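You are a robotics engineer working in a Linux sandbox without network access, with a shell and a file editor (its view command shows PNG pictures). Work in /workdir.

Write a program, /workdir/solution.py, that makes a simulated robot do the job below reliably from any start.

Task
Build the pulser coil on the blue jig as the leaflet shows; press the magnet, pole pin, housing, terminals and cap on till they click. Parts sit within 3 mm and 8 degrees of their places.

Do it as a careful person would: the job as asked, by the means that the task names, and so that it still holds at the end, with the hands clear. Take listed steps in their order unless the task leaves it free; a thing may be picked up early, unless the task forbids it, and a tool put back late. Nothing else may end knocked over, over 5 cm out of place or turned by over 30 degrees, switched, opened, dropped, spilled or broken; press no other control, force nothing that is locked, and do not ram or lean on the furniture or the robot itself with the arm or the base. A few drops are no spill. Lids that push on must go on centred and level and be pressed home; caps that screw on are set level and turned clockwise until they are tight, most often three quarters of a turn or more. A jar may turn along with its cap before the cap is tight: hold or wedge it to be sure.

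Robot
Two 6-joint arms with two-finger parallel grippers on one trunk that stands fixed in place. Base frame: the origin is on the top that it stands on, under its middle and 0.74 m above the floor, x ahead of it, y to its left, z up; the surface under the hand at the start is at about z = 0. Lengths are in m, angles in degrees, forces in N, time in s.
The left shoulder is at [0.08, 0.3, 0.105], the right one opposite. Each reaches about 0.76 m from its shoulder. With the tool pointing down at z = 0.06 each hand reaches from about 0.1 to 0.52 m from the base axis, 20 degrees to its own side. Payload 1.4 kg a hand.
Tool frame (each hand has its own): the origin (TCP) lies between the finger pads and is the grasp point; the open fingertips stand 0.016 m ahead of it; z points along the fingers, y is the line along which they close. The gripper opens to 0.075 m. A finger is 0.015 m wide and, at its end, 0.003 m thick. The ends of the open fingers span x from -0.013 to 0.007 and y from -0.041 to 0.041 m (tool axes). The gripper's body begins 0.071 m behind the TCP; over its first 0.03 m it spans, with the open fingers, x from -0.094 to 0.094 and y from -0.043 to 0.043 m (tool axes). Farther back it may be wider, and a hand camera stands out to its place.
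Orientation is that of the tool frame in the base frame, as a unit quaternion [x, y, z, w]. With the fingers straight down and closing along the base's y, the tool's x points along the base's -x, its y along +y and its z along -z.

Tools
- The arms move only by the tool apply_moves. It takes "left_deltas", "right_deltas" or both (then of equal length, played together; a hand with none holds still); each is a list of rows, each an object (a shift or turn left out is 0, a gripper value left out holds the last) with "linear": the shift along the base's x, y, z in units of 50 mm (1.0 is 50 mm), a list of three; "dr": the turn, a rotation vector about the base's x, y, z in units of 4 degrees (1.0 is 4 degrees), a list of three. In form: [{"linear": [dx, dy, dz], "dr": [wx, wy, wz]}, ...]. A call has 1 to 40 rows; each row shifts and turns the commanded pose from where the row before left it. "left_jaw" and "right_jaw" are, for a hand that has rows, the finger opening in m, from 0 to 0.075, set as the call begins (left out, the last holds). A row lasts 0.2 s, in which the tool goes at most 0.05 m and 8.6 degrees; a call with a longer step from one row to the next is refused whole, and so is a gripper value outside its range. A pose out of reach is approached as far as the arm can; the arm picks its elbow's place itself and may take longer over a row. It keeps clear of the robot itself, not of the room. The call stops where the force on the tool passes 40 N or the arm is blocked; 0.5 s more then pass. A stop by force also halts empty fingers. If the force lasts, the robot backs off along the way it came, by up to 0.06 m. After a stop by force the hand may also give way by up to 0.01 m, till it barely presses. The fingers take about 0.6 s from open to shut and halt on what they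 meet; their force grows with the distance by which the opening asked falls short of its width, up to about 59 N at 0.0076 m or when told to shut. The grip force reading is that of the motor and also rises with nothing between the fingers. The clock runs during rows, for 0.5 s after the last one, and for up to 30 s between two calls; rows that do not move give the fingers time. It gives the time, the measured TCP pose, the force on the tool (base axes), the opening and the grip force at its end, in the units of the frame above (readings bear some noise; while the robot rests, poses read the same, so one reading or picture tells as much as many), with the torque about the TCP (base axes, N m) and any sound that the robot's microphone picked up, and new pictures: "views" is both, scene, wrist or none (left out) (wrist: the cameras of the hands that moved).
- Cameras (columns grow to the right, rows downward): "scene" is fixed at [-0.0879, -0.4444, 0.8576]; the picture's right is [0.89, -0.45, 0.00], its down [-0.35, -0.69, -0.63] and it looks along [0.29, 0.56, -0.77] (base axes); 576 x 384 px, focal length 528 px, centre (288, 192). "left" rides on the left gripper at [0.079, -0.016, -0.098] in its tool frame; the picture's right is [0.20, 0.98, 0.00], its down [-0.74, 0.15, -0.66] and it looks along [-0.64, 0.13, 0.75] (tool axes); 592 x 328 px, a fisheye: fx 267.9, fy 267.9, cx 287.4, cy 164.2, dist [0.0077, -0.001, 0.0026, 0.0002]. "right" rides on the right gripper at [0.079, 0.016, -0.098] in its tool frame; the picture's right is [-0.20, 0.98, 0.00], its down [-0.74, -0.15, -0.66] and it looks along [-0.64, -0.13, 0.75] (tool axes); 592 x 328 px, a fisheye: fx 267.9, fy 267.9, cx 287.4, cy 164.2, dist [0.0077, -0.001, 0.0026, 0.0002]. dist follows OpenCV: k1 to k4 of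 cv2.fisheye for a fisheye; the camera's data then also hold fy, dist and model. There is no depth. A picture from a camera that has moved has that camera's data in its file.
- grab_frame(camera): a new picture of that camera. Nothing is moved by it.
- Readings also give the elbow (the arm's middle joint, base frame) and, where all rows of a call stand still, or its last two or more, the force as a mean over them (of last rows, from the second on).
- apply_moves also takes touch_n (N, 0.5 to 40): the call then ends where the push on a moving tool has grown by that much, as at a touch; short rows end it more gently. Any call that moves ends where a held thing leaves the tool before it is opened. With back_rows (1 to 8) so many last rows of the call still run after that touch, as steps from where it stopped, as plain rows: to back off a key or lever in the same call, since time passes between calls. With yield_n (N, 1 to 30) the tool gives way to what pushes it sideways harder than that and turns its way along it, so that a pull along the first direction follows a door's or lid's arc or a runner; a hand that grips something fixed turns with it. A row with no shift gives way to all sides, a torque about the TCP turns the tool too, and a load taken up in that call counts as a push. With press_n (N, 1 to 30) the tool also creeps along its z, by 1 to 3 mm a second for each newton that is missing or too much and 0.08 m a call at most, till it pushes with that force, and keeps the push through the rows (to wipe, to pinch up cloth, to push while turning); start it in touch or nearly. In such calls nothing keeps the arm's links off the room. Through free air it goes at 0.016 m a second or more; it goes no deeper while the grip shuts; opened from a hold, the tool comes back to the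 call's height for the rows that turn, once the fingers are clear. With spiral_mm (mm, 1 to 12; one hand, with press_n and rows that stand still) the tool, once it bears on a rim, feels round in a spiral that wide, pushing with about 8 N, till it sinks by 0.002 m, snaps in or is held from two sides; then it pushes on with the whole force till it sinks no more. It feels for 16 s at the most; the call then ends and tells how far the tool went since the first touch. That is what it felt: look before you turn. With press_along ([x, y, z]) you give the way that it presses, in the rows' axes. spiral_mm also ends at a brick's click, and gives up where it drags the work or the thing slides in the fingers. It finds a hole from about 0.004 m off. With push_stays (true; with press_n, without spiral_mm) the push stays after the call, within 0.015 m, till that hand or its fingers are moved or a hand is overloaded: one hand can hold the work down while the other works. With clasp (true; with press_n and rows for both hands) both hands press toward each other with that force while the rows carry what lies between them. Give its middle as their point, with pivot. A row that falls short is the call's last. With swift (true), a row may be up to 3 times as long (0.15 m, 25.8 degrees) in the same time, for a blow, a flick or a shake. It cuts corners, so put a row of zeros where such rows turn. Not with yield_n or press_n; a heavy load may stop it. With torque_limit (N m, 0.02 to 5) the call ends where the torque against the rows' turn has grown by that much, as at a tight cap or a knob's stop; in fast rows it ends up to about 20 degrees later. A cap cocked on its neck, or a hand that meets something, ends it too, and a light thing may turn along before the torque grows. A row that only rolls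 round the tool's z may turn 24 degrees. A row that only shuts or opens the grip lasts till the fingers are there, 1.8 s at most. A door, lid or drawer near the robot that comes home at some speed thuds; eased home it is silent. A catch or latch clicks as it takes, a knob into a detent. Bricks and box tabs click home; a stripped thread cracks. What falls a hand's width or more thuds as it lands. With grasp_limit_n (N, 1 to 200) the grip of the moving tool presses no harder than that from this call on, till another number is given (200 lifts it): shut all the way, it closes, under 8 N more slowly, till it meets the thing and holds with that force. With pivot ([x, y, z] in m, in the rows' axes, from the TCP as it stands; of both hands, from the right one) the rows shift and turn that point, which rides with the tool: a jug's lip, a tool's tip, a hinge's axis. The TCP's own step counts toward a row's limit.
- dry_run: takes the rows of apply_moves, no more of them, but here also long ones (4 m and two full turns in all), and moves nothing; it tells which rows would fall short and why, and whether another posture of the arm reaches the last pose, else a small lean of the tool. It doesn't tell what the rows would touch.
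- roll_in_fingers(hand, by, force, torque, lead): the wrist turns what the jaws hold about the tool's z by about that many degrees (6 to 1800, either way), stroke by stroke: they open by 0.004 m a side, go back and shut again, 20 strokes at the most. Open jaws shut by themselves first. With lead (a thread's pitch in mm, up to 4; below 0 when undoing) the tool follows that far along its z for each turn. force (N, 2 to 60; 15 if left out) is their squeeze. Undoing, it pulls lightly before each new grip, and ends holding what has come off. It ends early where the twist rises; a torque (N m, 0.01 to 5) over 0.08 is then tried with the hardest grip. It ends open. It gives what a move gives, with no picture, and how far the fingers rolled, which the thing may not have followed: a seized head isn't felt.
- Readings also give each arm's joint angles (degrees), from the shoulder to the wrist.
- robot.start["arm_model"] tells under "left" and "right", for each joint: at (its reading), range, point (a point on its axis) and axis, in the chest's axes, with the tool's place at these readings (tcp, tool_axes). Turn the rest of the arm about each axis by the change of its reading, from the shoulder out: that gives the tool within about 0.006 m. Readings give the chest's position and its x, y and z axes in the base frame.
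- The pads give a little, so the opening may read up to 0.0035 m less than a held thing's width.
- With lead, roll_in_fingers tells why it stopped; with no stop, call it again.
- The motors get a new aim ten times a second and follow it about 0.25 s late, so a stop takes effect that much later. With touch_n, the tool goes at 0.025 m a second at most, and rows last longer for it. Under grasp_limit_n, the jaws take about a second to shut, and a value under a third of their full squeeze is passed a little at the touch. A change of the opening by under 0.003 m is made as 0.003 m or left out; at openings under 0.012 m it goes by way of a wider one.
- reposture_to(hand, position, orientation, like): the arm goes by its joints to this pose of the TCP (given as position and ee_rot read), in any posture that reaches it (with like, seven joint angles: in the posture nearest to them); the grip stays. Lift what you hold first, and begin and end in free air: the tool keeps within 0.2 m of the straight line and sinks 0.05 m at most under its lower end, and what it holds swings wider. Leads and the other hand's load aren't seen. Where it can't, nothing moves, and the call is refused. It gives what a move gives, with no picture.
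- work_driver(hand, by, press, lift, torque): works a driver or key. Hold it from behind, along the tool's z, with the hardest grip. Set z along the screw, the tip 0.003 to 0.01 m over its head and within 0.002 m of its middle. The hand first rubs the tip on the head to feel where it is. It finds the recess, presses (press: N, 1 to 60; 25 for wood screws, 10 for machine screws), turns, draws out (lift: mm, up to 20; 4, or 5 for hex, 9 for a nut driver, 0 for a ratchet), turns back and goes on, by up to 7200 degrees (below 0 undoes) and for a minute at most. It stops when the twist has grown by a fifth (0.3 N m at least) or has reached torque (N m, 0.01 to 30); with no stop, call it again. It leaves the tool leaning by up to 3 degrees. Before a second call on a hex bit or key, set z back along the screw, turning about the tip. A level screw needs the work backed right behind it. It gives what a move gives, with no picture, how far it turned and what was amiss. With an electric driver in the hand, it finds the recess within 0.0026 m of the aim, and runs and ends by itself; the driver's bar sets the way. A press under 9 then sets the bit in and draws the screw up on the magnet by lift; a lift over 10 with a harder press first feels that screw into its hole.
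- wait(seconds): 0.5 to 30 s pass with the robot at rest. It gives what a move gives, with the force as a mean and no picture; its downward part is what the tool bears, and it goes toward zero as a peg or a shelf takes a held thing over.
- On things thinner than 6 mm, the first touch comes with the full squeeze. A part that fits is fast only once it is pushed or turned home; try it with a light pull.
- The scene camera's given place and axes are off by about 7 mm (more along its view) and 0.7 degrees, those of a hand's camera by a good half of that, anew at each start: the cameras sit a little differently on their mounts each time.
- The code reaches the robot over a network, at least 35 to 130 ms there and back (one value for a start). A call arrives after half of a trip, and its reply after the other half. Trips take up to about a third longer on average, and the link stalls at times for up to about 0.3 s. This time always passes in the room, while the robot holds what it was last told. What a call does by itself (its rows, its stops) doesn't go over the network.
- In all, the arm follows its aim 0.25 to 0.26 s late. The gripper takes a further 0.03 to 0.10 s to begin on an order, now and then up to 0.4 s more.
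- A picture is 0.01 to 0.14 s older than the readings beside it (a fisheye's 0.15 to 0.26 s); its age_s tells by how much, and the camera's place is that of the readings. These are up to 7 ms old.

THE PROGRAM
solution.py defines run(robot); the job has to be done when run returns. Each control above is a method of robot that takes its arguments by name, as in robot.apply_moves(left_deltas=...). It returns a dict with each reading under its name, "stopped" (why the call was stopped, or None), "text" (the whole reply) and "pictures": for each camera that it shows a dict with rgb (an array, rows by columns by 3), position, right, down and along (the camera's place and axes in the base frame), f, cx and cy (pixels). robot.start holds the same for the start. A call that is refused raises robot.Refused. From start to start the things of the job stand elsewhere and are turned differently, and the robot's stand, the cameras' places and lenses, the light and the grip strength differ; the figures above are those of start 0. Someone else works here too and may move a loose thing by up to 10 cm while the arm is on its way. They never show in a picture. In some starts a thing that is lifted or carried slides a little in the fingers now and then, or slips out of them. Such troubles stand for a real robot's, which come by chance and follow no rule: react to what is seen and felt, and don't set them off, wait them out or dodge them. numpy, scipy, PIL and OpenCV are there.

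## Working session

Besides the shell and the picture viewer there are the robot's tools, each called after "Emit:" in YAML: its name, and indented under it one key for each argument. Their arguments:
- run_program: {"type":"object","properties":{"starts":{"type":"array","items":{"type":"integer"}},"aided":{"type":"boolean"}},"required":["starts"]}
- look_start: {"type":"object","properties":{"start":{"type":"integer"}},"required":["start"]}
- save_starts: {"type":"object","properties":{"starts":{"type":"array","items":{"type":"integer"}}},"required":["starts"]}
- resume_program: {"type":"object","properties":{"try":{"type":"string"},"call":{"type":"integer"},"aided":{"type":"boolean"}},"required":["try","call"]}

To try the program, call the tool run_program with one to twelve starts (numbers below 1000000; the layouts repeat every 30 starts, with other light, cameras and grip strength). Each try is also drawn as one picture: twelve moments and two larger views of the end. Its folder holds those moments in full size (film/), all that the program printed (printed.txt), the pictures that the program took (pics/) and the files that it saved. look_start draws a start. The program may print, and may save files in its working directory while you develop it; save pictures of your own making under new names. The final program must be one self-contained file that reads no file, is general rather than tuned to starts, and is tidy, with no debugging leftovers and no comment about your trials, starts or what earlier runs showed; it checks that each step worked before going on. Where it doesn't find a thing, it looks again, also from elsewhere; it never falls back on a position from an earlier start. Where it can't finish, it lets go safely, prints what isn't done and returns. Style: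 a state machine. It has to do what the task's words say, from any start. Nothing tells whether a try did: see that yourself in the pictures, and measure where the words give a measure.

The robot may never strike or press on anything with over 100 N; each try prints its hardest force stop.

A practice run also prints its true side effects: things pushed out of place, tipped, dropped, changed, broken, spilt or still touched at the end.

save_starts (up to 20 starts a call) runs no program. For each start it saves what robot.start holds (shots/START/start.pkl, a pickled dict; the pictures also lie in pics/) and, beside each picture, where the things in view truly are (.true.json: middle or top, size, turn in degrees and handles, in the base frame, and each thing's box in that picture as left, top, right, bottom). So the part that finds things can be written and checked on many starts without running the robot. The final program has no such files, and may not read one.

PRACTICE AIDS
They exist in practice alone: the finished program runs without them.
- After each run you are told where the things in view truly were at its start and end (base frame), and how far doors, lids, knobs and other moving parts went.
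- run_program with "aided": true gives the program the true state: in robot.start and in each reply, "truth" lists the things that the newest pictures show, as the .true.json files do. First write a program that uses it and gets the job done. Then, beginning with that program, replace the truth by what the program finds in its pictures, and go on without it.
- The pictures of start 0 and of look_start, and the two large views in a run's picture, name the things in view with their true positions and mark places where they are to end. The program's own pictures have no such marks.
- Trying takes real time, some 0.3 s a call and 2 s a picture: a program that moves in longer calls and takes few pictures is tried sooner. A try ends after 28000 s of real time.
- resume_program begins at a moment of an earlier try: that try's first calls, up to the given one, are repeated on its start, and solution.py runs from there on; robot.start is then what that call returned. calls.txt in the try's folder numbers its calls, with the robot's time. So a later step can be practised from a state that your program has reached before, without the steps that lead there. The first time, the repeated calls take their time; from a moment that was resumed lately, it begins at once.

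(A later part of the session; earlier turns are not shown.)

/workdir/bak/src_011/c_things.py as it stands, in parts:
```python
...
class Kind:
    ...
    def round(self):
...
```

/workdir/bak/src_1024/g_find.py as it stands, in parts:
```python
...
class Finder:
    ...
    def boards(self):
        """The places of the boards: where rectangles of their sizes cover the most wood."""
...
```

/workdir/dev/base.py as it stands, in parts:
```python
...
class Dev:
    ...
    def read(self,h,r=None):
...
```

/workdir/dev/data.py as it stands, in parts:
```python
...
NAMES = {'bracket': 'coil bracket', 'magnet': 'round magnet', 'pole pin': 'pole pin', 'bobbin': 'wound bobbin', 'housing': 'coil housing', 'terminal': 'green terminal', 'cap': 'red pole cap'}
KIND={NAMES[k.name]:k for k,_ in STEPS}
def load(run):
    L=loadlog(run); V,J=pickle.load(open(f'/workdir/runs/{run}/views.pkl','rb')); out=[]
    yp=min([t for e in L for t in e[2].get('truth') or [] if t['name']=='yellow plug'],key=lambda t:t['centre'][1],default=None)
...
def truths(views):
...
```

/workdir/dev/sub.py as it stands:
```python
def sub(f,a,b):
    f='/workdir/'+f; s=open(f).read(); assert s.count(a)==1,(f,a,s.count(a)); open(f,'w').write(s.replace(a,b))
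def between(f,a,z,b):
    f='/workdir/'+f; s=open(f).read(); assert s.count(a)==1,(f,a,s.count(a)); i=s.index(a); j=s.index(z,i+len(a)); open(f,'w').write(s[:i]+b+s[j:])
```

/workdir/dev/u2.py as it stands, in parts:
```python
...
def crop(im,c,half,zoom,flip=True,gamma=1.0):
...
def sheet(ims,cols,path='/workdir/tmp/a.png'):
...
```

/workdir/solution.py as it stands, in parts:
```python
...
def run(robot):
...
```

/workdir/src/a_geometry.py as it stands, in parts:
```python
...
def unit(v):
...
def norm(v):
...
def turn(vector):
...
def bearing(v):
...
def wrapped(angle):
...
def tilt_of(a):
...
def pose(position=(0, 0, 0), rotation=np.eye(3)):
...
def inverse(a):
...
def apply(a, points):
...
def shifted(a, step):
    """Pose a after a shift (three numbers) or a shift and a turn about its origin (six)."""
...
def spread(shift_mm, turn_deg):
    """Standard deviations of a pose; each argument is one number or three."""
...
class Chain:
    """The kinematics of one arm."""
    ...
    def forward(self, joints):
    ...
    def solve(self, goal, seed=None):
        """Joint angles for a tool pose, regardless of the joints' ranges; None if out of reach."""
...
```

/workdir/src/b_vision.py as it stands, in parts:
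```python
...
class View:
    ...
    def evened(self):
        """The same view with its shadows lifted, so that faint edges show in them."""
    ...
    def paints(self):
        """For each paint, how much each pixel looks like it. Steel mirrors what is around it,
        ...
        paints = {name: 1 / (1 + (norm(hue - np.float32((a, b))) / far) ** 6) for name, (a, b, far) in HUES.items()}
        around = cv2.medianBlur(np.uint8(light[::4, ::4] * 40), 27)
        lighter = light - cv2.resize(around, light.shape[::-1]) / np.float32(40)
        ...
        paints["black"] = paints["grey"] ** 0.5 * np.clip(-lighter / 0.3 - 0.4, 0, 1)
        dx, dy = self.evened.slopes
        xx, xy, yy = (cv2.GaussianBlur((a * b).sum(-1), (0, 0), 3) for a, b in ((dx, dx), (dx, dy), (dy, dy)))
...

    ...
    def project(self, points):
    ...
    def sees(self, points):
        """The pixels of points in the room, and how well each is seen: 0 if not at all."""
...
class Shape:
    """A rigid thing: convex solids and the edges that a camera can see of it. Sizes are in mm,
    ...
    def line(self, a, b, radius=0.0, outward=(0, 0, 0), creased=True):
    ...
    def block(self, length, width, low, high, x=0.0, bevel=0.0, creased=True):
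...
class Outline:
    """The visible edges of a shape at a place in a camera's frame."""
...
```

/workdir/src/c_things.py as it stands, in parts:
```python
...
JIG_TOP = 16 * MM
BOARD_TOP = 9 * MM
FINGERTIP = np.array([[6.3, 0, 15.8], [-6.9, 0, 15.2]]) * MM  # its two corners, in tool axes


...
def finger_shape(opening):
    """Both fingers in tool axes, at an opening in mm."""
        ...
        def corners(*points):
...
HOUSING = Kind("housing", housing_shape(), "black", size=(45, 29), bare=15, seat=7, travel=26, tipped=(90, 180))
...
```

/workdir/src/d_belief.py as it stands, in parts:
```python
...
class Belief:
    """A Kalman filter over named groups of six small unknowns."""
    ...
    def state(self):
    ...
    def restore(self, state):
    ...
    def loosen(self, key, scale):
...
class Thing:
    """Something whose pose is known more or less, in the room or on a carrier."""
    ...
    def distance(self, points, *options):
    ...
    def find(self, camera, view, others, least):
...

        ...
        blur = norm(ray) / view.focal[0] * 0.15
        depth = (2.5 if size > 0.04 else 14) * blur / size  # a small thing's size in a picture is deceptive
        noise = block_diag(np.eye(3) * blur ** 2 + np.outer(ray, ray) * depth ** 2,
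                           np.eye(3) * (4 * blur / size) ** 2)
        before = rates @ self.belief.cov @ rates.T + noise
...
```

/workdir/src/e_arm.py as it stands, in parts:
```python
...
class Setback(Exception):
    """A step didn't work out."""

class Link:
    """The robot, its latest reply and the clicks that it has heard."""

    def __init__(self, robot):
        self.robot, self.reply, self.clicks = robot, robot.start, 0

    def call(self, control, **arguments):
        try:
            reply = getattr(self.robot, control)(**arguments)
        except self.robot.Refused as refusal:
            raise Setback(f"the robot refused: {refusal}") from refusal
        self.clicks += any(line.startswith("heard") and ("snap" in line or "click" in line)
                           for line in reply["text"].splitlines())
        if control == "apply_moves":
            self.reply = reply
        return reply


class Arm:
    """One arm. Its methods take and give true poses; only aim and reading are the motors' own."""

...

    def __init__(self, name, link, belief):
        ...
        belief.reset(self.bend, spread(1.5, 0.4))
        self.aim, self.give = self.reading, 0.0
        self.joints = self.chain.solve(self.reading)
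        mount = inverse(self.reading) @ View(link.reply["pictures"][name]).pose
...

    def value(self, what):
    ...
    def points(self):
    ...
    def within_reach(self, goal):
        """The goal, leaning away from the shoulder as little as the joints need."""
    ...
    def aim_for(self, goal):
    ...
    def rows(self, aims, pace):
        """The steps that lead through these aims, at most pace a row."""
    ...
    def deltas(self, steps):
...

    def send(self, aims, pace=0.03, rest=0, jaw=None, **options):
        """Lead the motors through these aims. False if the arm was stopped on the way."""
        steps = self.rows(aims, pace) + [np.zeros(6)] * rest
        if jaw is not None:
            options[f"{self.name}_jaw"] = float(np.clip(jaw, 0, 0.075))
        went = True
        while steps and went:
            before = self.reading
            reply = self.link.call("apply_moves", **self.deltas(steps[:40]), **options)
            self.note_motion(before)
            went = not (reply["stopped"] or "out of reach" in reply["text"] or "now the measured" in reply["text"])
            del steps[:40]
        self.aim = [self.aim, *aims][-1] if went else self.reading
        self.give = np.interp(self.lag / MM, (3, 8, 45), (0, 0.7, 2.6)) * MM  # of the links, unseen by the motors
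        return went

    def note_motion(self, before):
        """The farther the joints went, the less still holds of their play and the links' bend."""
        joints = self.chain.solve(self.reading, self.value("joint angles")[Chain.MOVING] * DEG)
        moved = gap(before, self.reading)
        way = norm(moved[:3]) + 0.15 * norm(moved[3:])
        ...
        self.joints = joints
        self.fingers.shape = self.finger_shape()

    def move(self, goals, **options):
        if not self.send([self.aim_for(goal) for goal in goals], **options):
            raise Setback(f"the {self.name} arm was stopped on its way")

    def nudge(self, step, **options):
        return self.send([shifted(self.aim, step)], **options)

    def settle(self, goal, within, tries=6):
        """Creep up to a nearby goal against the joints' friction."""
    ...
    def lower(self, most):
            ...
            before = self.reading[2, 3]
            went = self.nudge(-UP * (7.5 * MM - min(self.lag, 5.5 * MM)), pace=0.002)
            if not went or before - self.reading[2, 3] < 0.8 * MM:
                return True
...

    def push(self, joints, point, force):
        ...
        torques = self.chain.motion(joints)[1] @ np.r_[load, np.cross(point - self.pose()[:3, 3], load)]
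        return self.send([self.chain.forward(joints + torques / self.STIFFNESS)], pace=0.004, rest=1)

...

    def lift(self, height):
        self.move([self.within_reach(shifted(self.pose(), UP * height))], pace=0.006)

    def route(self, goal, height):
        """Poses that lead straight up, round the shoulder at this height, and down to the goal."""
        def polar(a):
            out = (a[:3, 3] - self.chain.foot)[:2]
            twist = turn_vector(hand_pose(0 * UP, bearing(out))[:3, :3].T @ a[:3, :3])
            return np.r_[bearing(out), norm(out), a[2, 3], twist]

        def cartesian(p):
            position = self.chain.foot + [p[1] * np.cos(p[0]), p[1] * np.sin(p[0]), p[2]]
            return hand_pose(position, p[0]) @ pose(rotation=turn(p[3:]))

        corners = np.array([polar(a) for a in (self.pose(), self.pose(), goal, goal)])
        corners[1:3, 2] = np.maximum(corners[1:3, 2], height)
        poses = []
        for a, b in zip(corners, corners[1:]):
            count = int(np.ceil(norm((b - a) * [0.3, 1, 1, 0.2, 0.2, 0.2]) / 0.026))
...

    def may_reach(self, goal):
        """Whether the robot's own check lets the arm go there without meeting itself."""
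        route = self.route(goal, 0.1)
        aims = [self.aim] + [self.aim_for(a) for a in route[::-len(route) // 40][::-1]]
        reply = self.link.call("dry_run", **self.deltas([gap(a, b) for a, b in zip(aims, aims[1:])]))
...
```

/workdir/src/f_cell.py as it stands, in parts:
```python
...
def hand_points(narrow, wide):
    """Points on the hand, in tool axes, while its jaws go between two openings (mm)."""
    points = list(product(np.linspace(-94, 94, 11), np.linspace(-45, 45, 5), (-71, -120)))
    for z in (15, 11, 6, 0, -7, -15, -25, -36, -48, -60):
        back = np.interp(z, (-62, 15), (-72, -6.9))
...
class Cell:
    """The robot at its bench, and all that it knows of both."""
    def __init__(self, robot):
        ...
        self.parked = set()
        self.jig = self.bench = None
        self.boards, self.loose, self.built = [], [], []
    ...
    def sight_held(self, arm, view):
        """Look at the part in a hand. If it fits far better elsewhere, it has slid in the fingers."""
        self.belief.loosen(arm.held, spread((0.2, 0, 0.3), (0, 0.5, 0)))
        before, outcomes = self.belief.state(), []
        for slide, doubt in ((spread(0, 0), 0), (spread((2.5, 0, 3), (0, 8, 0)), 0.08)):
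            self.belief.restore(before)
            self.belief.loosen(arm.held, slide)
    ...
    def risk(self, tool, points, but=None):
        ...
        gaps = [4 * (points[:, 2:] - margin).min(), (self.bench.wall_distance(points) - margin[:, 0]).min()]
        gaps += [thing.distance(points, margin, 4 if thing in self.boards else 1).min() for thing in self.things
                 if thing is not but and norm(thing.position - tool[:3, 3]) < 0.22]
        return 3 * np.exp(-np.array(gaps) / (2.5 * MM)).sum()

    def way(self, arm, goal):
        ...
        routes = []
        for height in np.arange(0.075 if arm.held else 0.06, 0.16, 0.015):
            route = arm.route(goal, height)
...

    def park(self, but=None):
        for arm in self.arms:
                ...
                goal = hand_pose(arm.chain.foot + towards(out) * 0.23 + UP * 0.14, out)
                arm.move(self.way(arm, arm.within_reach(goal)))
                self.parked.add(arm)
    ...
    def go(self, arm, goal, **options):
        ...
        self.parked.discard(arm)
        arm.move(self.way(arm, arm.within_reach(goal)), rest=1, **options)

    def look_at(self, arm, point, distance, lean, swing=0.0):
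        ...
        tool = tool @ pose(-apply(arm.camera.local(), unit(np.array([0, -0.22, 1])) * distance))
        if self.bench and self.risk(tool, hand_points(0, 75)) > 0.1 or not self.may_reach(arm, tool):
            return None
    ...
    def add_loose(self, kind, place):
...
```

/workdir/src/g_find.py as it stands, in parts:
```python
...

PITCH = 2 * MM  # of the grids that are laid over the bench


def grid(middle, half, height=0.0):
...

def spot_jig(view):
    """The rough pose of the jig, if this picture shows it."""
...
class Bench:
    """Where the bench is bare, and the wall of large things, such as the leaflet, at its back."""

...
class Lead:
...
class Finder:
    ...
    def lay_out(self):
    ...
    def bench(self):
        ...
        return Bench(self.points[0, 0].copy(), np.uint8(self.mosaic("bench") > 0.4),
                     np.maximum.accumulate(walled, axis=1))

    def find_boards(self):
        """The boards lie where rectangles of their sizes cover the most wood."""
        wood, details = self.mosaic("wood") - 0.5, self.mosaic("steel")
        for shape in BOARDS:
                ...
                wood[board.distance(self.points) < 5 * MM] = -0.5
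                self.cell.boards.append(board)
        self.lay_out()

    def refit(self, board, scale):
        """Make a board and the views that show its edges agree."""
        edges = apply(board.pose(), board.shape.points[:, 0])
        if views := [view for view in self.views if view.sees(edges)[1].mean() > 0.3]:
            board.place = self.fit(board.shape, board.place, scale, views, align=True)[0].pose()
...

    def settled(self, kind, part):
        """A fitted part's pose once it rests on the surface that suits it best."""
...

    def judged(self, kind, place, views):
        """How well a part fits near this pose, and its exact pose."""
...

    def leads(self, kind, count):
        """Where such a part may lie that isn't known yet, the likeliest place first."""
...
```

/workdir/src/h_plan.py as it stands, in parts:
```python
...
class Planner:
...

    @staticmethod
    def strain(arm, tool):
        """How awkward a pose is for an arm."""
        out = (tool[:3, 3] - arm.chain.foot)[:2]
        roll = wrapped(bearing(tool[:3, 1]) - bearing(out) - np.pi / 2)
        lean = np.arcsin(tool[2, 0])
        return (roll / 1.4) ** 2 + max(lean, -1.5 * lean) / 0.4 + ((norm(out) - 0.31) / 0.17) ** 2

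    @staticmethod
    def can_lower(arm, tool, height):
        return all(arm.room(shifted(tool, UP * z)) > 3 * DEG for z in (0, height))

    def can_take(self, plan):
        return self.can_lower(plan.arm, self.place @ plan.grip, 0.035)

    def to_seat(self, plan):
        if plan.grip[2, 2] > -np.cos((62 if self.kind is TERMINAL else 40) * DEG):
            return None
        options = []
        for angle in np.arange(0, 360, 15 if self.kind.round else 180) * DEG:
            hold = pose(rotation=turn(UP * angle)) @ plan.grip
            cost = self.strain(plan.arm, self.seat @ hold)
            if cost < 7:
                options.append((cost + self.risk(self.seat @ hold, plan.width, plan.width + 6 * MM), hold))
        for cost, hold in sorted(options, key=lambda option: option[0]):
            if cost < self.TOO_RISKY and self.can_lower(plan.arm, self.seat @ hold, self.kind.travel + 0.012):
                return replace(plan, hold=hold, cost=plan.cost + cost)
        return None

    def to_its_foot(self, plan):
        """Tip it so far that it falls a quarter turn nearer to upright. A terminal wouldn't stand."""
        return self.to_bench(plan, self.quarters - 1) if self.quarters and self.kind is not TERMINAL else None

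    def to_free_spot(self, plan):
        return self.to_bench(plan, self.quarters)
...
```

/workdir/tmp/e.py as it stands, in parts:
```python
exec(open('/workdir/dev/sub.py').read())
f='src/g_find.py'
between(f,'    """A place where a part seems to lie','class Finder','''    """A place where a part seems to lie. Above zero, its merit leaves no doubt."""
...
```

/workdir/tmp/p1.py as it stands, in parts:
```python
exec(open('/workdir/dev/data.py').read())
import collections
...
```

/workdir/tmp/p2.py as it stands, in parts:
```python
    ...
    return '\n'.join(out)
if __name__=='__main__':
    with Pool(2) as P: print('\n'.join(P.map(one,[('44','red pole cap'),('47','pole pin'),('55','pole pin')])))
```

```bash
cd /workdir && cat > dev/pe.py <<'E'
# perception eval: pe.py survey|close[,kin...] [runs]   prints true merit / best junk merit (x100)
exec(open('/workdir/dev/data.py').read())
import time
from multiprocessing import Pool
np.set_printoptions(precision=0,suppress=True,linewidth=170); cv2.setNumThreads(1)
def mkcell(J):
    c=Cell.__new__(Cell); c.belief=Belief(); c.jig=Thing(c.belief,J,spread(1,1),JIG); c.boards,c.loose,c.built,c.bench=[],[],[],None; return c
def judge(kind,L,T,near=None):
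    ts=[t for t in T if t['name']==NAMES[kind.name]]
    if not L or not ts: return f'!!{kind.name}:none'
    if near is not None: L=sorted(L,key=lambda l:not l.near(near,.015))
    m,p=L[0].merit,L[0].place
    t=min(ts,key=lambda t:norm(t['centre']-p[:3,3])); e=(p[:3,3]-t['centre'])*1e3; tt=t['tilt']%180 if kind in(MAGNET,BOBBIN) else t['tilt']; dt=tilt_of(p)/DEG-tt
    riv=max([l.merit for l in L if min(norm(u['centre']-l.place[:3,3]) for u in ts)>.02],default=-1)
    bad=norm(e[:2])>10 or abs(e[2])>2.5 or abs(dt)>4
    return ('!!' if bad else '')+f'{kind.name[:3]} {m*100:.0f}'+(f'/{riv*100:.0f}' if riv>-.12 else '')+(f' {e} t{tilt_of(p)/DEG:.0f}/{tt}' if bad or tt>3 else '')+(f' h{bearing(p[:3,2])/DEG:.0f}' if tt>45 else '')
def tile(v,kind,p,txt):
    c=v.project(p[:3,3]); h=max(24,kind.radius*1.5*268/norm(p[:3,3]-v.pose[:3,3])); z=80/h; im=crop(v.rgb,c,h,z,flip=False,gamma=.8)
    for q in ((Outline(v,kind.shape,inverse(v.pose)@p,[]).at[:,::3].reshape(-1,2)-c+h)*z).round().astype(int):
        if 0<=q.min() and q.max()<160: im[q[1],q[0]]=(0,255,255)
    im=np.ascontiguousarray(im[::-1,::-1]); cv2.putText(im,txt,(2,11),0,.4,(255,255,255)); return im
def tiles(f,run,kind,L,T):
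    o=[]; t=[t for t in T if t['name']==NAMES[kind.name]]; m,p=(L[0].merit,L[0].place) if L else (0,None)
    for q,txt in ((p,f'{run[-2:]} {kind.name[:3]} {m*100:.0f}'),(pose(min(t,key=lambda t:0 if p is None else norm(t['centre']-p[:3,3]))['centre']) if t else None,'true')):
        vs=[] if q is None else f.best_views(apply(q,kind.shape.corners[::7]),1)
        o.append(tile(vs[0],kind,q,txt) if vs else np.zeros((160,160,3),np.uint8))
    return o
def first_survey(V):
    i=[v.state for v in V].index('SURVEY'); S=[]
    while i<len(V) and V[i].state=='SURVEY': S.append(V[i]); i+=1
    return S
def surveyed(run):
    V,J=load(run); S=first_survey(V); c=mkcell(J)
    f=Finder(c,S,spread(2.5,.5),grid(J[:3,3]*[1,1,0],SURVEYED)); c.bench=f.bench(); f.find_boards()
    return V,S,c,f
def one(run):
    ims=[]; t0=time.time(); out=[]; V,S,c,f=surveyed(run); T=truths(S)
    if len(c.boards)<2: out.append('!!boards')
    if MODE=='survey':
        for kind in (CAP,TERMINAL,TERMINAL,BRACKET,HOUSING,BOBBIN,MAGNET,PIN):
            L=f.leads(kind,5); out.append(judge(kind,L,T))
            if '!!' in out[-1]: ims+=tiles(f,run,kind,L,T)
            if L and L[0].merit>Lead.LIKELY: c.add_loose(kind,L[0].place)
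    else:
        I=[v for v in V if v.state=='INSPECT']; i=0; done=[]
        while i<len(I):
            vs=[I[i]]+[v for v in I[i+1:i+2] if v.kind==I[i].kind and v.n<=I[i].n+4]; i+=len(vs); kind=KIND[NAMES[vs[0].kind]]; T=truths(vs)
            ts=[t for t in T if t['name']==NAMES[kind.name] and t['centre'][2]<.035 and all(norm(v.project(t['centre'])-[287,105])<50 for v in vs)]
            if not ts or (ONLY and kind.name[:3] not in ONLY) or len(vs)<2: continue
            t=min(ts,key=lambda t:norm(vs[0].project(t['centre'])-[287,105])); c.loose=[]
            if sum(norm(t['centre']-d)<.003 for d in done)>=1+bool(ONLY): continue
            done.append(t['centre'])
            f=Finder(c,vs,spread(1.5,.3),grid(t['centre'],(.07,.07)))
            for b in c.boards: f.refit(b,spread((4,4,.1),(.05,.05,1)))
            f.lay_out()
            for k in (CAP,TERMINAL,BRACKET,HOUSING,BOBBIN,MAGNET,PIN):
                if k is not kind and not any(u['name']==NAMES[k.name] and norm(u['centre']-t['centre'])<.09 for u in T): continue
                L=f.leads(k,2)
                if k is kind:
                    out.append(judge(kind,L,T,t['centre'] if k is TERMINAL else None))
                    if '!!' in out[-1] or ONLY: ims+=tiles(f,run,kind,L,T)[:2-bool(ONLY)]
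                    break
                if L and L[0].merit>0: c.add_loose(k,L[0].place)
    return f'{run[-2:]} {time.time()-t0:.0f}s '+' | '.join(out),ims
if __name__=='__main__' and sys.argv[0].endswith('pe.py'):
    MODE,*ONLY=sys.argv[1].split(',')
    with Pool(2) as P:
        I=[]
        for r,i in P.imap(one,[x.split('/')[-1] for r in sys.argv[2:] or ['01[45]_*'] for x in sorted(glob.glob('/workdir/runs/'+r))]): print(r,flush=True); I+=i
    if I: sheet(I[:56],8)
E
python3 - <<'E'
exec(open('/workdir/dev/sub.py').read())
between('src/b_vision.py','        around = cv2.medianBlur','        dx, dy = self.evened','''        bench = paints["bench"][::4, ::4] ** 2 + 1e-4
        around = cv2.GaussianBlur(light[::4, ::4] * bench, (0, 0), 10) / cv2.GaussianBlur(bench, (0, 0), 10)
        lighter = light - cv2.resize(around, light.shape[::-1])
        paints["white"] = paints["grey"] * np.clip(lighter / 0.35, 0, 1)
        paints["black"] = paints["grey"] ** 0.5 * np.clip(-lighter / 0.35, 0, 1)
''')
sub('src/g_find.py','PITCH = 2 * MM  # of the grids that are laid over the bench\n','PITCH = 2 * MM  # of the grids that are laid over the bench\nSURVEYED = 0.3, 0.48  # how far the bench is searched around the jig\n')
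E
time python3 dev/pe.py close
```

```text
31 46s bra 16 | mag 15 | pol 18 | bob 24 | hou 18 [ 0. -3. -0.] t18/19 | ter 37 | ter 19 | cap 35
34 29s hou 16 | ter 34 | ter 29 | cap 49 | bra 9 [-2.  3. -1.] t9/11 | pol 12 | bob 24
35 30s bob 13 | hou -3 [ 1.  0. -0.] t90/90 h-122 | ter 16 | ter 21 | cap 44 | bra 8 | mag 7 | pol 12/-8
37 23s hou 25 | ter 20 | bra 8 | mag 6 | pol 9/-4 | bob 20 | ter 25 | cap 46
43 33s bra 14 | mag 3 | bob 14 | hou 14 | ter 27 | ter 39 | cap 41 | pol 8
44 29s bra 13 | bob 14 | cap 34 | mag 12 | pol 8/-9 | hou 15 [ 2. -1. -0.] t90/90 h-113 | ter 8 [ 2. -1.  0.] t90/91 h3 | ter 20 [ 2. -1.  0.] t90/91 h-173
45 36s pol 8 | ter 36 | ter 32 | bra 13 | hou 16 [ 3. -1. -0.] t13/13
47 35s bra 12 | mag 8 | !!hou 24 [-15.  -5.   0.] t0/0 | !!ter 37 [-11.   3.  -0.] t0/0 | pol -7/-11 [ 6. -1.  0.] t100/100 h91 | bob 16 | ter 27 | cap 40
49 35s mag 11 | !!pol -3/-3 [85. 61. -8.] t100/0 | hou 23 | ter 33 | !!cap 41 [ 1.  1. -4.] t0/1 | bra 13 | bob 23 | ter 36
50 26s pol 7 | bob 24 | hou 19 | cap 48 | bra 10 [-3.  4.  1.] t10/9 | mag 4 | ter 16 [-0.  1.  0.] t90/91 h-179
55 49s mag 12 | pol -2/-10 [-1.  1.  0.] t100/99 h177 | ter 36 | cap 50 | bra 2 | bob 13 | hou 6 | ter 23
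59 31s bra 17 | hou 29 | cap 51 | mag 17 | pol 9/-8 [-1.  2.  0.] t100/100 h-4 | !!bob 25 [-8.  9. -0.] t0/0 | ter 32 | ter 26
14 62s bra 16 | mag 6 | pol 15/-10 | bob 24 | hou 9 [ 2. -1. -0.] t90/90 h-114 | hou 4 [-1.  4. -0.] t90/90 h115 | hou 23 | ter 24 [ 3. -0.  0.] t90/91 h-138 | ter 23 [-1.  4.  0.] t90/91 h127
17 39s bra 11 | mag 9 | pol 3 [ 8. -1.  0.] t100/100 h86 | pol 5 | bob 19 | !!hou 21 [-16.  -5.   0.] t0/0 | !!ter 39 [-11.   3.  -0.] t0/0 | ter 24 | cap 38
t2 36s bra 4 | mag 2 | pol 3 | pol -1 | bob 17 | hou 22 | ter 34 | ter 36 | cap 43
t5 14s bra -2
t6 46s bra 3 | mag 8 | mag -3 | pol -3 | bob 19 | hou 15 | hou 21 | ter 23 | ter 15 | ter 22/-1 [2. 0. 0.] t90/91 h-79 | ter 22 [-1. -0. -1.] t90/91 h-42 | ter 20 [-1. -0.  0.] t90/91 h-45 | ter 25 [-2. -1.  0.] t90/91 h-29 | ter 35 | ter 17 [-1. -6. -1.] t90/91 h-111
t7 34s bra 7 | mag 7 | pol 6/-8 | bob 17 | hou 24 | ter 30 | ter 31 | cap 43
real	5m18.491s
user	10m20.642s
sys	0m6.564s
```

View /workdir/tmp/a.png

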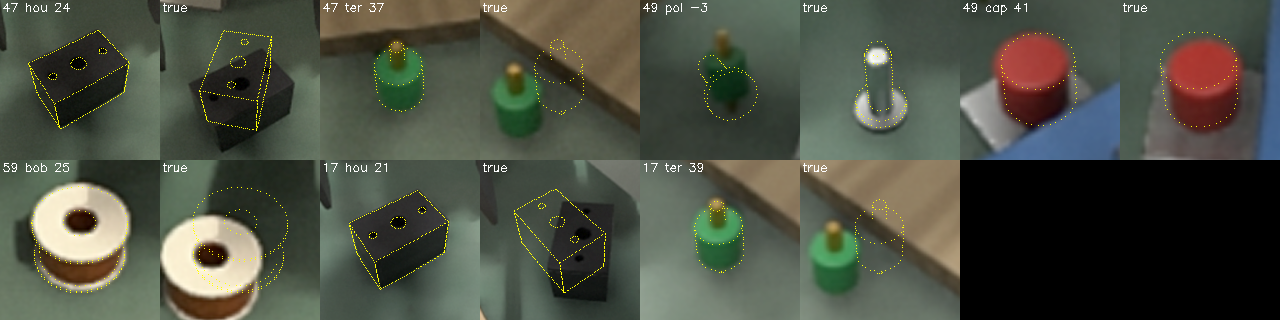

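```bash
cd /workdir && cat > tmp/p2.py <<'E'
exec(open('/workdir/dev/pe.py').read())
ims=[]
for run in ('015_start5','015_start17','015_start2','014_start31'):
    V,S,c,f=surveyed(run)
    W=sum(w for _,w in f.seen)
    rgb=sum(cv2.remap(v.rgb,p,None,1)*w[...,None] for v,(p,w) in zip(f.views,f.seen))/(W[...,None]+1e-3)
    low=(f.mosaic('bench')+f.mosaic('wood'))*(W+.2)/(W+1e-3)
    a=np.uint8(255*(rgb[...,::-1]/255)**.7); b=np.uint8(np.dstack([low,low,np.maximum(low,W<.15)]).clip(0,1)*255); b[c.bench.wall<0,0]=255
    ims+=[np.ascontiguousarray(x.transpose(1,0,2)[::-1,::-1]) for x in (a,b)]
sheet(ims,2)
E
python3 tmp/p2.py
```

```text
(no output)
```

View /workdir/tmp/a.png

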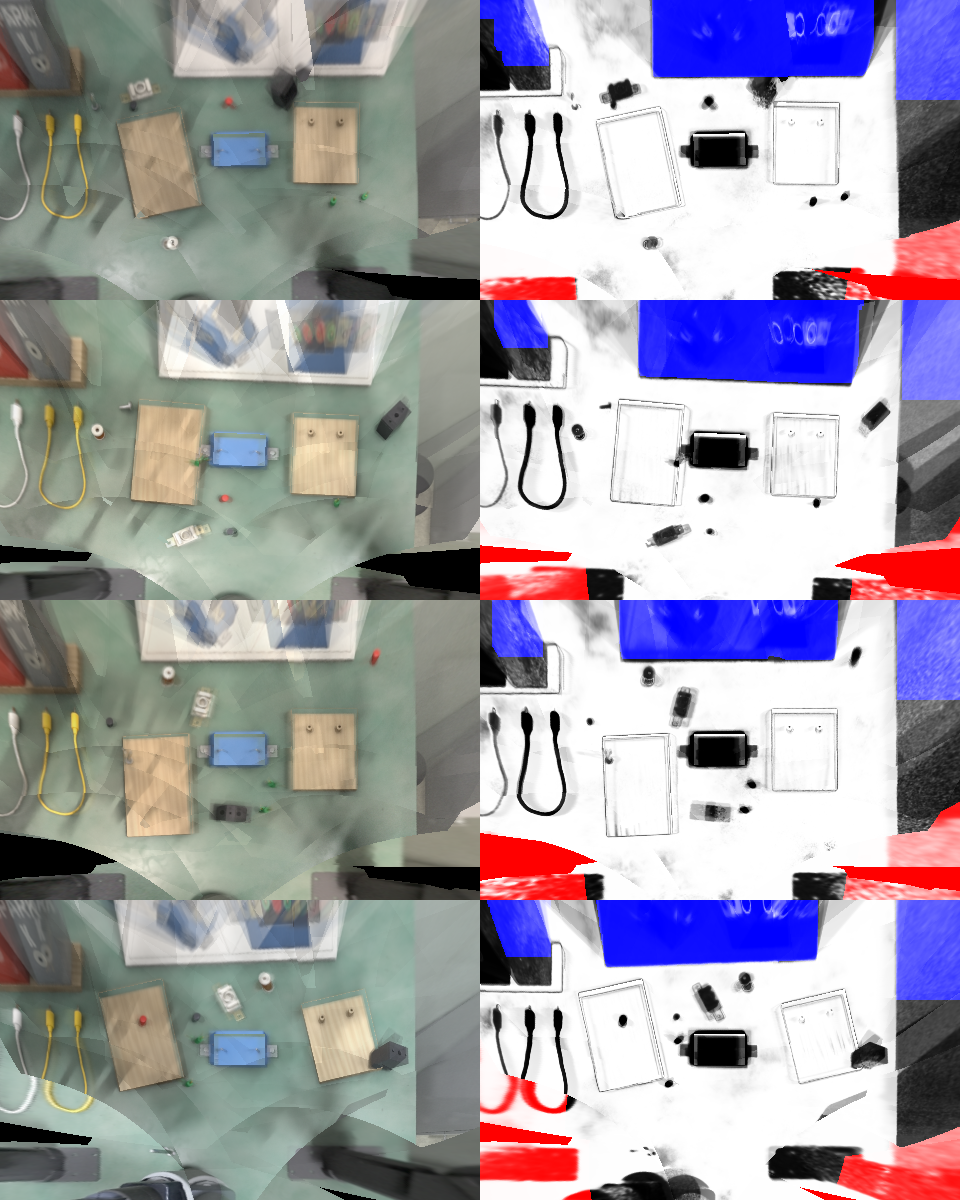

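```bash
cd /workdir && cat > tmp/t1.py <<'E'
exec(open('/workdir/dev/pe.py').read())
out=[]
for run in ('014_start44','014_start50','015_start14','015_start6'):
    V,J=load(run); c=mkcell(J); c.bench=Bench(np.zeros(3),np.ones((9,9),np.uint8),np.zeros((9,9),np.uint8))
    I=[v for v in V if v.state=='INSPECT' and v.kind=='terminal']; i=0
    while i<len(I):
        vs=[I[i]]+[v for v in I[i+1:i+2] if v.n<=I[i].n+4]; i+=len(vs); T=truths(vs)
        for t in T:
            if 'termi' in t['name'] and t['tilt']>60 and len(vs)==2 and all(v.sees(t['centre'][None])[1]>1 for v in vs) and sum(norm(t['centre']-o[2]['centre'])<.003 for o in out)<2:
                f=Finder(c,vs,spread(1.5,.3),grid(t['centre'],(.03,.03))); L=[l for l in f.leads(TERMINAL,2) if l.near(t['centre'],.01)]
                if L:
                    out.append((run,[v.n for v in vs],t,L[0].place)); print(run,out[-1][1],t['yaw'],t['tilt'],t['centre']*1e3,round(bearing(L[0].place[:3,2])/DEG),round(L[0].merit,2))
        for v in vs: v.__dict__.pop('paints',0); v.__dict__.pop('evened',0)
pickle.dump(out,open('tmp/lying.pkl','wb')); print(out[0][2])
E
python3 tmp/t1.py
```

```text
014_start44 [66, 68] 103.0 91 [364.  63.   5.] 2 0.07
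014_start44 [66, 68] 131.0 91 [366.  81.   5.] 39 0.17
014_start44 [70, 72] 103.0 91 [364.  63.   5.] -172 0.2
014_start44 [70, 72] 131.0 91 [366.  81.   5.] 45 0.14
014_start50 [69, 71] -90.0 91 [290.  46.   5.] -179 0.16
015_start14 [404, 407] 103.0 91 [367.  60.   5.] 7 0.17
015_start14 [404, 407] 131.0 91 [369.  78.   5.] -138 0.24
015_start14 [434, 437] -144.0 91 [248.  30.   5.] 127 0.23
015_start14 [620, 623] 103.0 91 [367.  60.   5.] -172 0.21
015_start6 [1024, 1027] -173.0 91 [373. -47.   5.] -79 0.25
015_start6 [1177, 1181] 48.0 91 [319.  43.  22.] -42 0.21
015_start6 [1206, 1210] 46.0 91 [317.  41.  21.] -45 0.19
015_start6 [1235, 1238] -121.0 91 [314.  34.  21.] 151 0.29
015_start6 [1248, 1251] -121.0 91 [314.  34.  21.] -29 0.24
015_start6 [1342, 1345] 129.0 91 [459.  36.   6.] 45 0.24
015_start6 [1388, 1392] 160.0 91 [116. -53.   6.] -112 0.15
015_start6 [1436, 1439] 160.0 91 [116. -53.   6.] -111 0.17
015_start6 [1536, 1539] 161.0 91 [325.   7.  21.] 73 0.24
{'name': 'green terminal', 'centre': array([0., 0., 0.]), 'size': [0.011, 0.011, 0.025], 'yaw': 103.0, 'tilt': 91, 'foot_top_z': [-0.003, 0.013]}
```

```bash
cd /workdir && cat > tmp/t2.py <<'E'
exec(open('/workdir/dev/pe.py').read())
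np.set_printoptions(precision=2)
out=pickle.load(open('tmp/lying.pkl','rb')); ims=[]; cache={}; keep=[]
for i,(run,ns,t,p) in enumerate(out):
    if run not in cache: cache={run:load(run)}
    V,J=cache[run]; c=mkcell(J); vs=[v for v in V if v.n in ns]
    if abs(wrapped(bearing(p[:3,2])-(t['yaw']+90)*DEG))>1.5: p=p@pose(rotation=turn(AHEAD*np.pi))
    f=Finder(c,vs,spread(1.5,.3),grid(t['centre'],(.03,.03)))
    for v in vs:
        th,m=f.fit(TERMINAL.shape,p,spread(1,(.7,.7,4)),[v]); th2,m2=f.fit(TERMINAL.shape,p@pose(rotation=turn(AHEAD*np.pi)),spread(1,(.7,.7,4)),[v]); q=th.pose()
        ray=unit(q[:3,3]-v.pose[:3,3]); side=unit(np.cross(q[:3,2],ray))
        a,b=np.meshgrid(np.linspace(-16,16,256),np.linspace(-6,6,96)); px=v.project(q[:3,3]+(a[...,None]*q[:3,2]+b[...,None]*side)*MM).astype(np.float32)
        im=cv2.remap(v.rgb,px,None,cv2.INTER_CUBIC).clip(0,255); im=np.ascontiguousarray(np.uint8(255*(im[...,::-1]/im.max())**.7))
        cv2.putText(im,f'{i} y{t["yaw"]:.0f} {np.degrees(np.arcsin(ray@q[:3,2])):.0f} {100*(m-m2):.0f}',(2,11),0,.4,(255,255,255)); ims.append(im)
    keep.append((run,[dict(rgb=v.rgb,focal=v.focal,centre=v.centre,fisheye=v.fisheye,pose=v.pose,blockers=[]) for v in vs],t,p,J))
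pickle.dump(keep,open('tmp/lying2.pkl','wb'))
sheet(ims,6)
E
python3 tmp/t2.py
```

```text
(no output)
```

View /workdir/tmp/a.png

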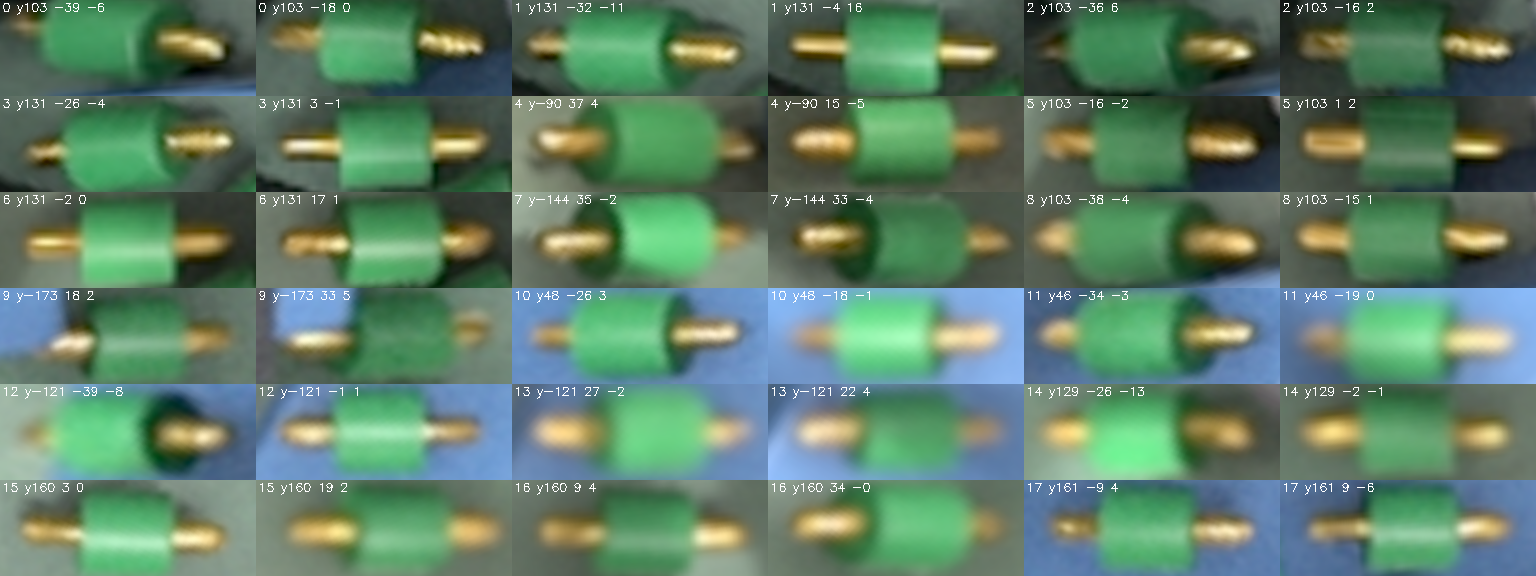

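```bash
cd /workdir && python3 - <<'E'
exec(open('/workdir/dev/sub.py').read())
A='src/e_arm.py'
between(A,'class Link:','class Arm:','''class Link:
    """The robot, its latest reply, and how many parts it has heard click home and not pop out."""

    def __init__(self, robot):
        self.robot, self.reply, self.clicks = robot, robot.start, 0

    def call(self, control, **arguments):
        try:
            reply = getattr(self.robot, control)(**arguments)
        except self.robot.Refused as refusal:
            raise Setback(f"the robot refused: {refusal}") from refusal
        heard = " ".join(line for line in reply["text"].splitlines() if line.startswith("heard"))
        self.clicks += heard.count("snap") - heard.count("pop")
        if control in ("apply_moves", "reposture_to"):
            self.reply = reply
        return reply


''')
sub(A,'        self.aim, self.give = self.reading, 0.0\n','        self.aim, self.give, self.stopped = self.reading, 0.0, False\n')
between(A,'    def send(','    def note_motion','''    def send(self, aims, pace=0.03, rest=0, jaw=None, **options):
        """Lead the motors through these aims."""
        steps = self.rows(aims, pace) + [np.zeros(6)] * rest
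        if jaw is not None:
            options[f"{self.name}_jaw"] = float(np.clip(jaw, 0, 0.075))
        for first in range(0, len(steps), 40):
            reply = self.drive("apply_moves", **self.deltas(steps[first:first + 40]), **options)
            if reply["stopped"] or "out of reach" in reply["text"] or "now the measured" in reply["text"]:
                self.aim, self.give, self.stopped = self.reading, 0.0, True
                raise Setback(f"the {self.name} arm was stopped")
        self.aim = [self.aim, *aims][-1]
        self.give = np.interp(self.lag / MM, (3, 8, 45), (0, 0.7, 2.6)) * MM  # of the links, unseen by the motors

''')
between(A,'    def note_motion','        moved = gap','''    def drive(self, control, **arguments):
        """The farther the joints go, the less still holds of their play and the links' bend."""
        before, reply = self.reading, self.link.call(control, **arguments)
        joints = self.chain.solve(self.reading, self.value("joint angles")[Chain.MOVING] * DEG)
''')
between(A,'        self.fingers.shape = self.finger_shape()\n\n    def move','    def settle','''        self.fingers.shape = self.finger_shape()
        return reply

    def move(self, goals, **options):
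        self.send([self.aim_for(goal) for goal in goals], **options)

    def nudge(self, step, **options):
        self.send([shifted(self.aim, step)], **options)

''')
sub(A,'''            went = self.nudge(-UP * (7.5 * MM - min(self.lag, 5.5 * MM)), pace=0.002)
            if not went or before''','''            self.nudge(-UP * (7.5 * MM - min(self.lag, 5.5 * MM)), pace=0.002)
            if before''')
sub(A,'        return self.send([self.chain.forward(joints + torques','        self.send([self.chain.forward(joints + torques')
between(A,'    def lift(','        def polar','''    def lift(self, height):
        """Go straight up. After a stop only a move by the joints tells the motors' aim again."""
        goal = self.within_reach(shifted(self.pose(), UP * height))
        if self.stopped:
            with suppress(Setback):
                aim = self.aim_for(goal)
                self.drive("reposture_to", hand=self.name, like=self.value("joint angles").tolist(),
                           position=aim[:3, 3].tolist(), orientation=Rotation.from_matrix(aim[:3, :3]).as_quat().tolist())
                self.stopped = bool(self.link.reply["stopped"])
                self.aim = self.reading if self.stopped else aim
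        self.move([goal], pace=0.006)

    def route(self, goal, height, tucked=False):
        """Poses that lead straight up, round the shoulder at this height, and down to the goal.
        Tucked, the arm swings where it is shorter."""
''')
sub(A,'''        poses = []
        for a, b in zip(corners''','''        if tucked:
            near, far = sorted(corners[1:3], key=lambda corner: corner[1])
            corners = np.insert(corners, 2, np.r_[far[0], near[1], far[2:]], axis=0)
        poses = []
        for a, b in zip(corners''')
sub(A,'        route = self.route(goal, 0.1)\n','        route = self.route(goal, 0.1)\n')

C='src/f_cell.py'
sub(C,'''    for z in (15, 11,''','''    points += product((-105, -55, -5), (-40, 0, 40), (-160, -200))
    for z in (15, 11,''')
sub(C,'self.jig = self.bench = None','self.jig = self.rig = self.bench = None')
between(C,'        self.belief.loosen(arm.held, spread((0.2','            self.belief.restore(before)','''        swivel = 0 if arm.held.kind.round else 8
        self.belief.loosen(arm.held, spread((0.2, 0, 0.3), (0, swivel / 16, 0)))
        before, outcomes = self.belief.state(), []
        for slide, doubt in ((spread(0, 0), 0), (spread((2.5, 0, 3), (0, swivel, 0)), 0.08)):
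''')
between(C,'        gaps += [thing.distance','        return 3 *','''        near = [thing for thing in self.things if thing is not but and norm(thing.position - tool[:3, 3]) < 0.22]
        gaps += [thing.distance(points, margin, 4 if thing in self.boards else 1).min()
                 for thing in near + [self.rig] * bool(self.rig)]
''')
between(C,'        for height in np.arange(0.075','            level =','''        for tucked, height in product((False, True), np.arange(0.075 if arm.held else 0.06, 0.16, 0.015)):
            route = arm.route(goal, height, tucked)
''')
between(C,'                arm.move(self.way(arm, arm.within_reach(goal)))','    def may_reach','''                self.travel(arm, goal)
                self.parked.add(arm)

''')
sub(C,'    def park(self','''    def travel(self, arm, goal, **options):
        if arm.stopped:
            arm.lift(0.02)
        arm.move(self.way(arm, arm.within_reach(goal)), **options)
        if norm(gap(arm.aim, arm.reading)[:3]) > 15 * MM:
            raise Setback(f"something holds the {arm.name} arm back")

    def park(self''')
sub(C,'        arm.move(self.way(arm, arm.within_reach(goal)), rest=1, **options)','        self.travel(arm, goal, rest=1, **options)')
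sub(C,'hand_points(0, 75)) > 0.1','hand_points(0, 75)) > 1')

sub('src/d_belief.py','''        depth = (2.5 if size > 0.04 else 14) * blur / size  # a small thing's size in a picture is deceptive
        noise = block_diag(np.eye(3) * blur ** 2 + np.outer(ray, ray) * depth ** 2,
                           np.eye(3) * (4 * blur / size) ** 2)''','''        depth = (2.5 if size > 0.04 else 14) * blur / size  # a small thing's size and tilt in a picture are deceptive
        noise = block_diag(np.eye(3) * blur ** 2 + np.outer(ray, ray) * depth ** 2, np.eye(3) * (1.6 * depth) ** 2)''')

G='src/g_find.py'
sub(G,'def spot_jig','''def largest_patch(mask):
    _, labels, stats, _ = cv2.connectedComponentsWithStats(np.uint8(mask))
    return np.uint8(labels == 1 + np.argmax([*stats[1:, cv2.CC_STAT_AREA], 0]))


def spot_jig''')
sub(G,'np.maximum.accumulate(walled, axis=1))','np.maximum.accumulate(largest_patch(walled), axis=1))')
sub(G,'and the wall of large things, such as the leaflet, at its back','and the wall that the leaflet makes at its back')
sub(G,'''        """The boards lie where rectangles of their sizes cover the most wood."""''','''        """The boards lie where rectangles of their sizes cover the most wood.
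        The tall test rig stands on the wood that is left."""''')
sub(G,'''                self.cell.boards.append(board)
''','''                self.cell.boards.append(board)
        behind = self.points[..., 0] > self.cell.jig.position[0]
        foot = self.points[largest_patch((wood > -0.2) & behind & (self.cell.bench.wall > 0)) > 0]
        if len(foot) > 200:
            self.cell.rig = Thing(Belief(), pose((foot.min(0) + foot.max(0)) / 2), spread(0, 0),
                                  Shape().block(*np.ptp(foot, axis=0)[:2] / MM, 0, RIG_TOP / MM))
''')
sub('src/c_things.py','BOARD_TOP = 9 * MM\n','BOARD_TOP = 9 * MM\nRIG_TOP = 115 * MM\n')
sub(G,'SURVEYED = 0.3, 0.48','SURVEYED = 0.3, 0.46')
between(G,'    def judged','    def leads','''    @staticmethod
    def hollows(place, views):
        """How plainly a housing at this place has its mouth and its middle hole where the pictures are dark."""
        half, total = HOUSING.shape.corners.max(0), 0
        for view in views:
            def light(face, *alongs):
                spots = apply(place, [face * half + AHEAD * x * MM for x in alongs])
                return cv2.remap(view.evened.rgb, np.float32(view.project(spots))[None], None, cv2.INTER_LINEAR).mean() / 150

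            eye = unit(apply(inverse(place), view.pose[:3, 3]))
            if eye[2] > 0:
                darker = light(UP, -10, -8, 8, 10) - light(UP, -1, 1)
            else:
                walls = [light(face * np.sign(eye), 0) for face in (AHEAD, ACROSS)]
                darker = np.average(walls, weights=eye[:2] ** 2) - light(-UP, -12, -6, 6, 12)
            total += max(abs(eye[2]) - 0.15, 0) * (darker - (0.1 if eye[2] > 0 else 0.25))
        return total

    def judged(self, kind, place, views):
        """How well a part fits near this pose, and its exact pose."""
        beside = min(thing.distance(place[:3, 3]) for thing in self.cell.fixtures) < kind.radius + 5 * MM
        tilt = 7 if beside and not kind.round else 0.7
        scale = spread((2.5, 2.5, 4 if beside else 0.5), (tilt, tilt, 6))
        part, merit = self.fit(kind.shape, place, scale, views)
        if kind is HOUSING:
            sides = [part.pose() @ pose(rotation=turn(AHEAD * angle * DEG)) for angle in (0, 90, 180, 270)]
            if index := np.argmax([self.hollows(side, views) for side in sides]):
                part, merit = self.fit(kind.shape, sides[index], scale, views)
        misfit, place = self.settled(kind, part)
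        merit += min(self.painted(kind, place, views) - 0.4, 0) - 0.02 * (place[2, 2] < 0.5) - 0.004 * misfit
        among_plugs = self.cell.rig and self.cell.rig.distance(self.cell.rig.position * [1, 0, 0] + place[:3, 3] * [0, 1, 1]) < 0
        return Lead(kind, place, merit - self.CHANCE[kind.paint] - 0.08 * bool(among_plugs))

''')
E
grep -n "ptp\|blur / size" src/d_belief.py; time python3 dev/pe.py close,hou
```

```text
93:        ray, size = expected[:3, 3], np.ptp(self.shape.points, axis=(0, 1)).max()
95:        depth = (2.5 if size > 0.04 else 14) * blur / size  # a small thing's size and tilt in a picture are deceptive
31 17s hou 18 [ 0. -3. -0.] t18/19
34 13s hou 16
35 17s hou -7 [ 1.  0. -0.] t90/90 h58
37 10s hou 25
43 12s hou 14
44 20s hou 15 [ 2. -1. -0.] t90/90 h-113
45 20s hou 16 [ 2. -1. -0.] t13/13
47 12s !!hou 24 [-15.  -5.   0.] t0/0
49 13s hou 23
50 13s hou 19
55 27s hou 6
59 11s hou 29
14 36s hou 9 [ 2. -1. -0.] t90/90 h-114 | hou -6 [-1.  4. -0.] t90/90 h-66 | hou 2 [-1.  4. -0.] t90/90 h-65 | hou 23
17 12s !!hou 21 [-16.  -5.   0.] t0/0
t2 19s hou 22 | hou 21
t5 7s 
t6 24s hou 14 | hou 21
t7 14s hou 24
real	2m34.448s
user	4m51.068s
sys	0m5.329s
```

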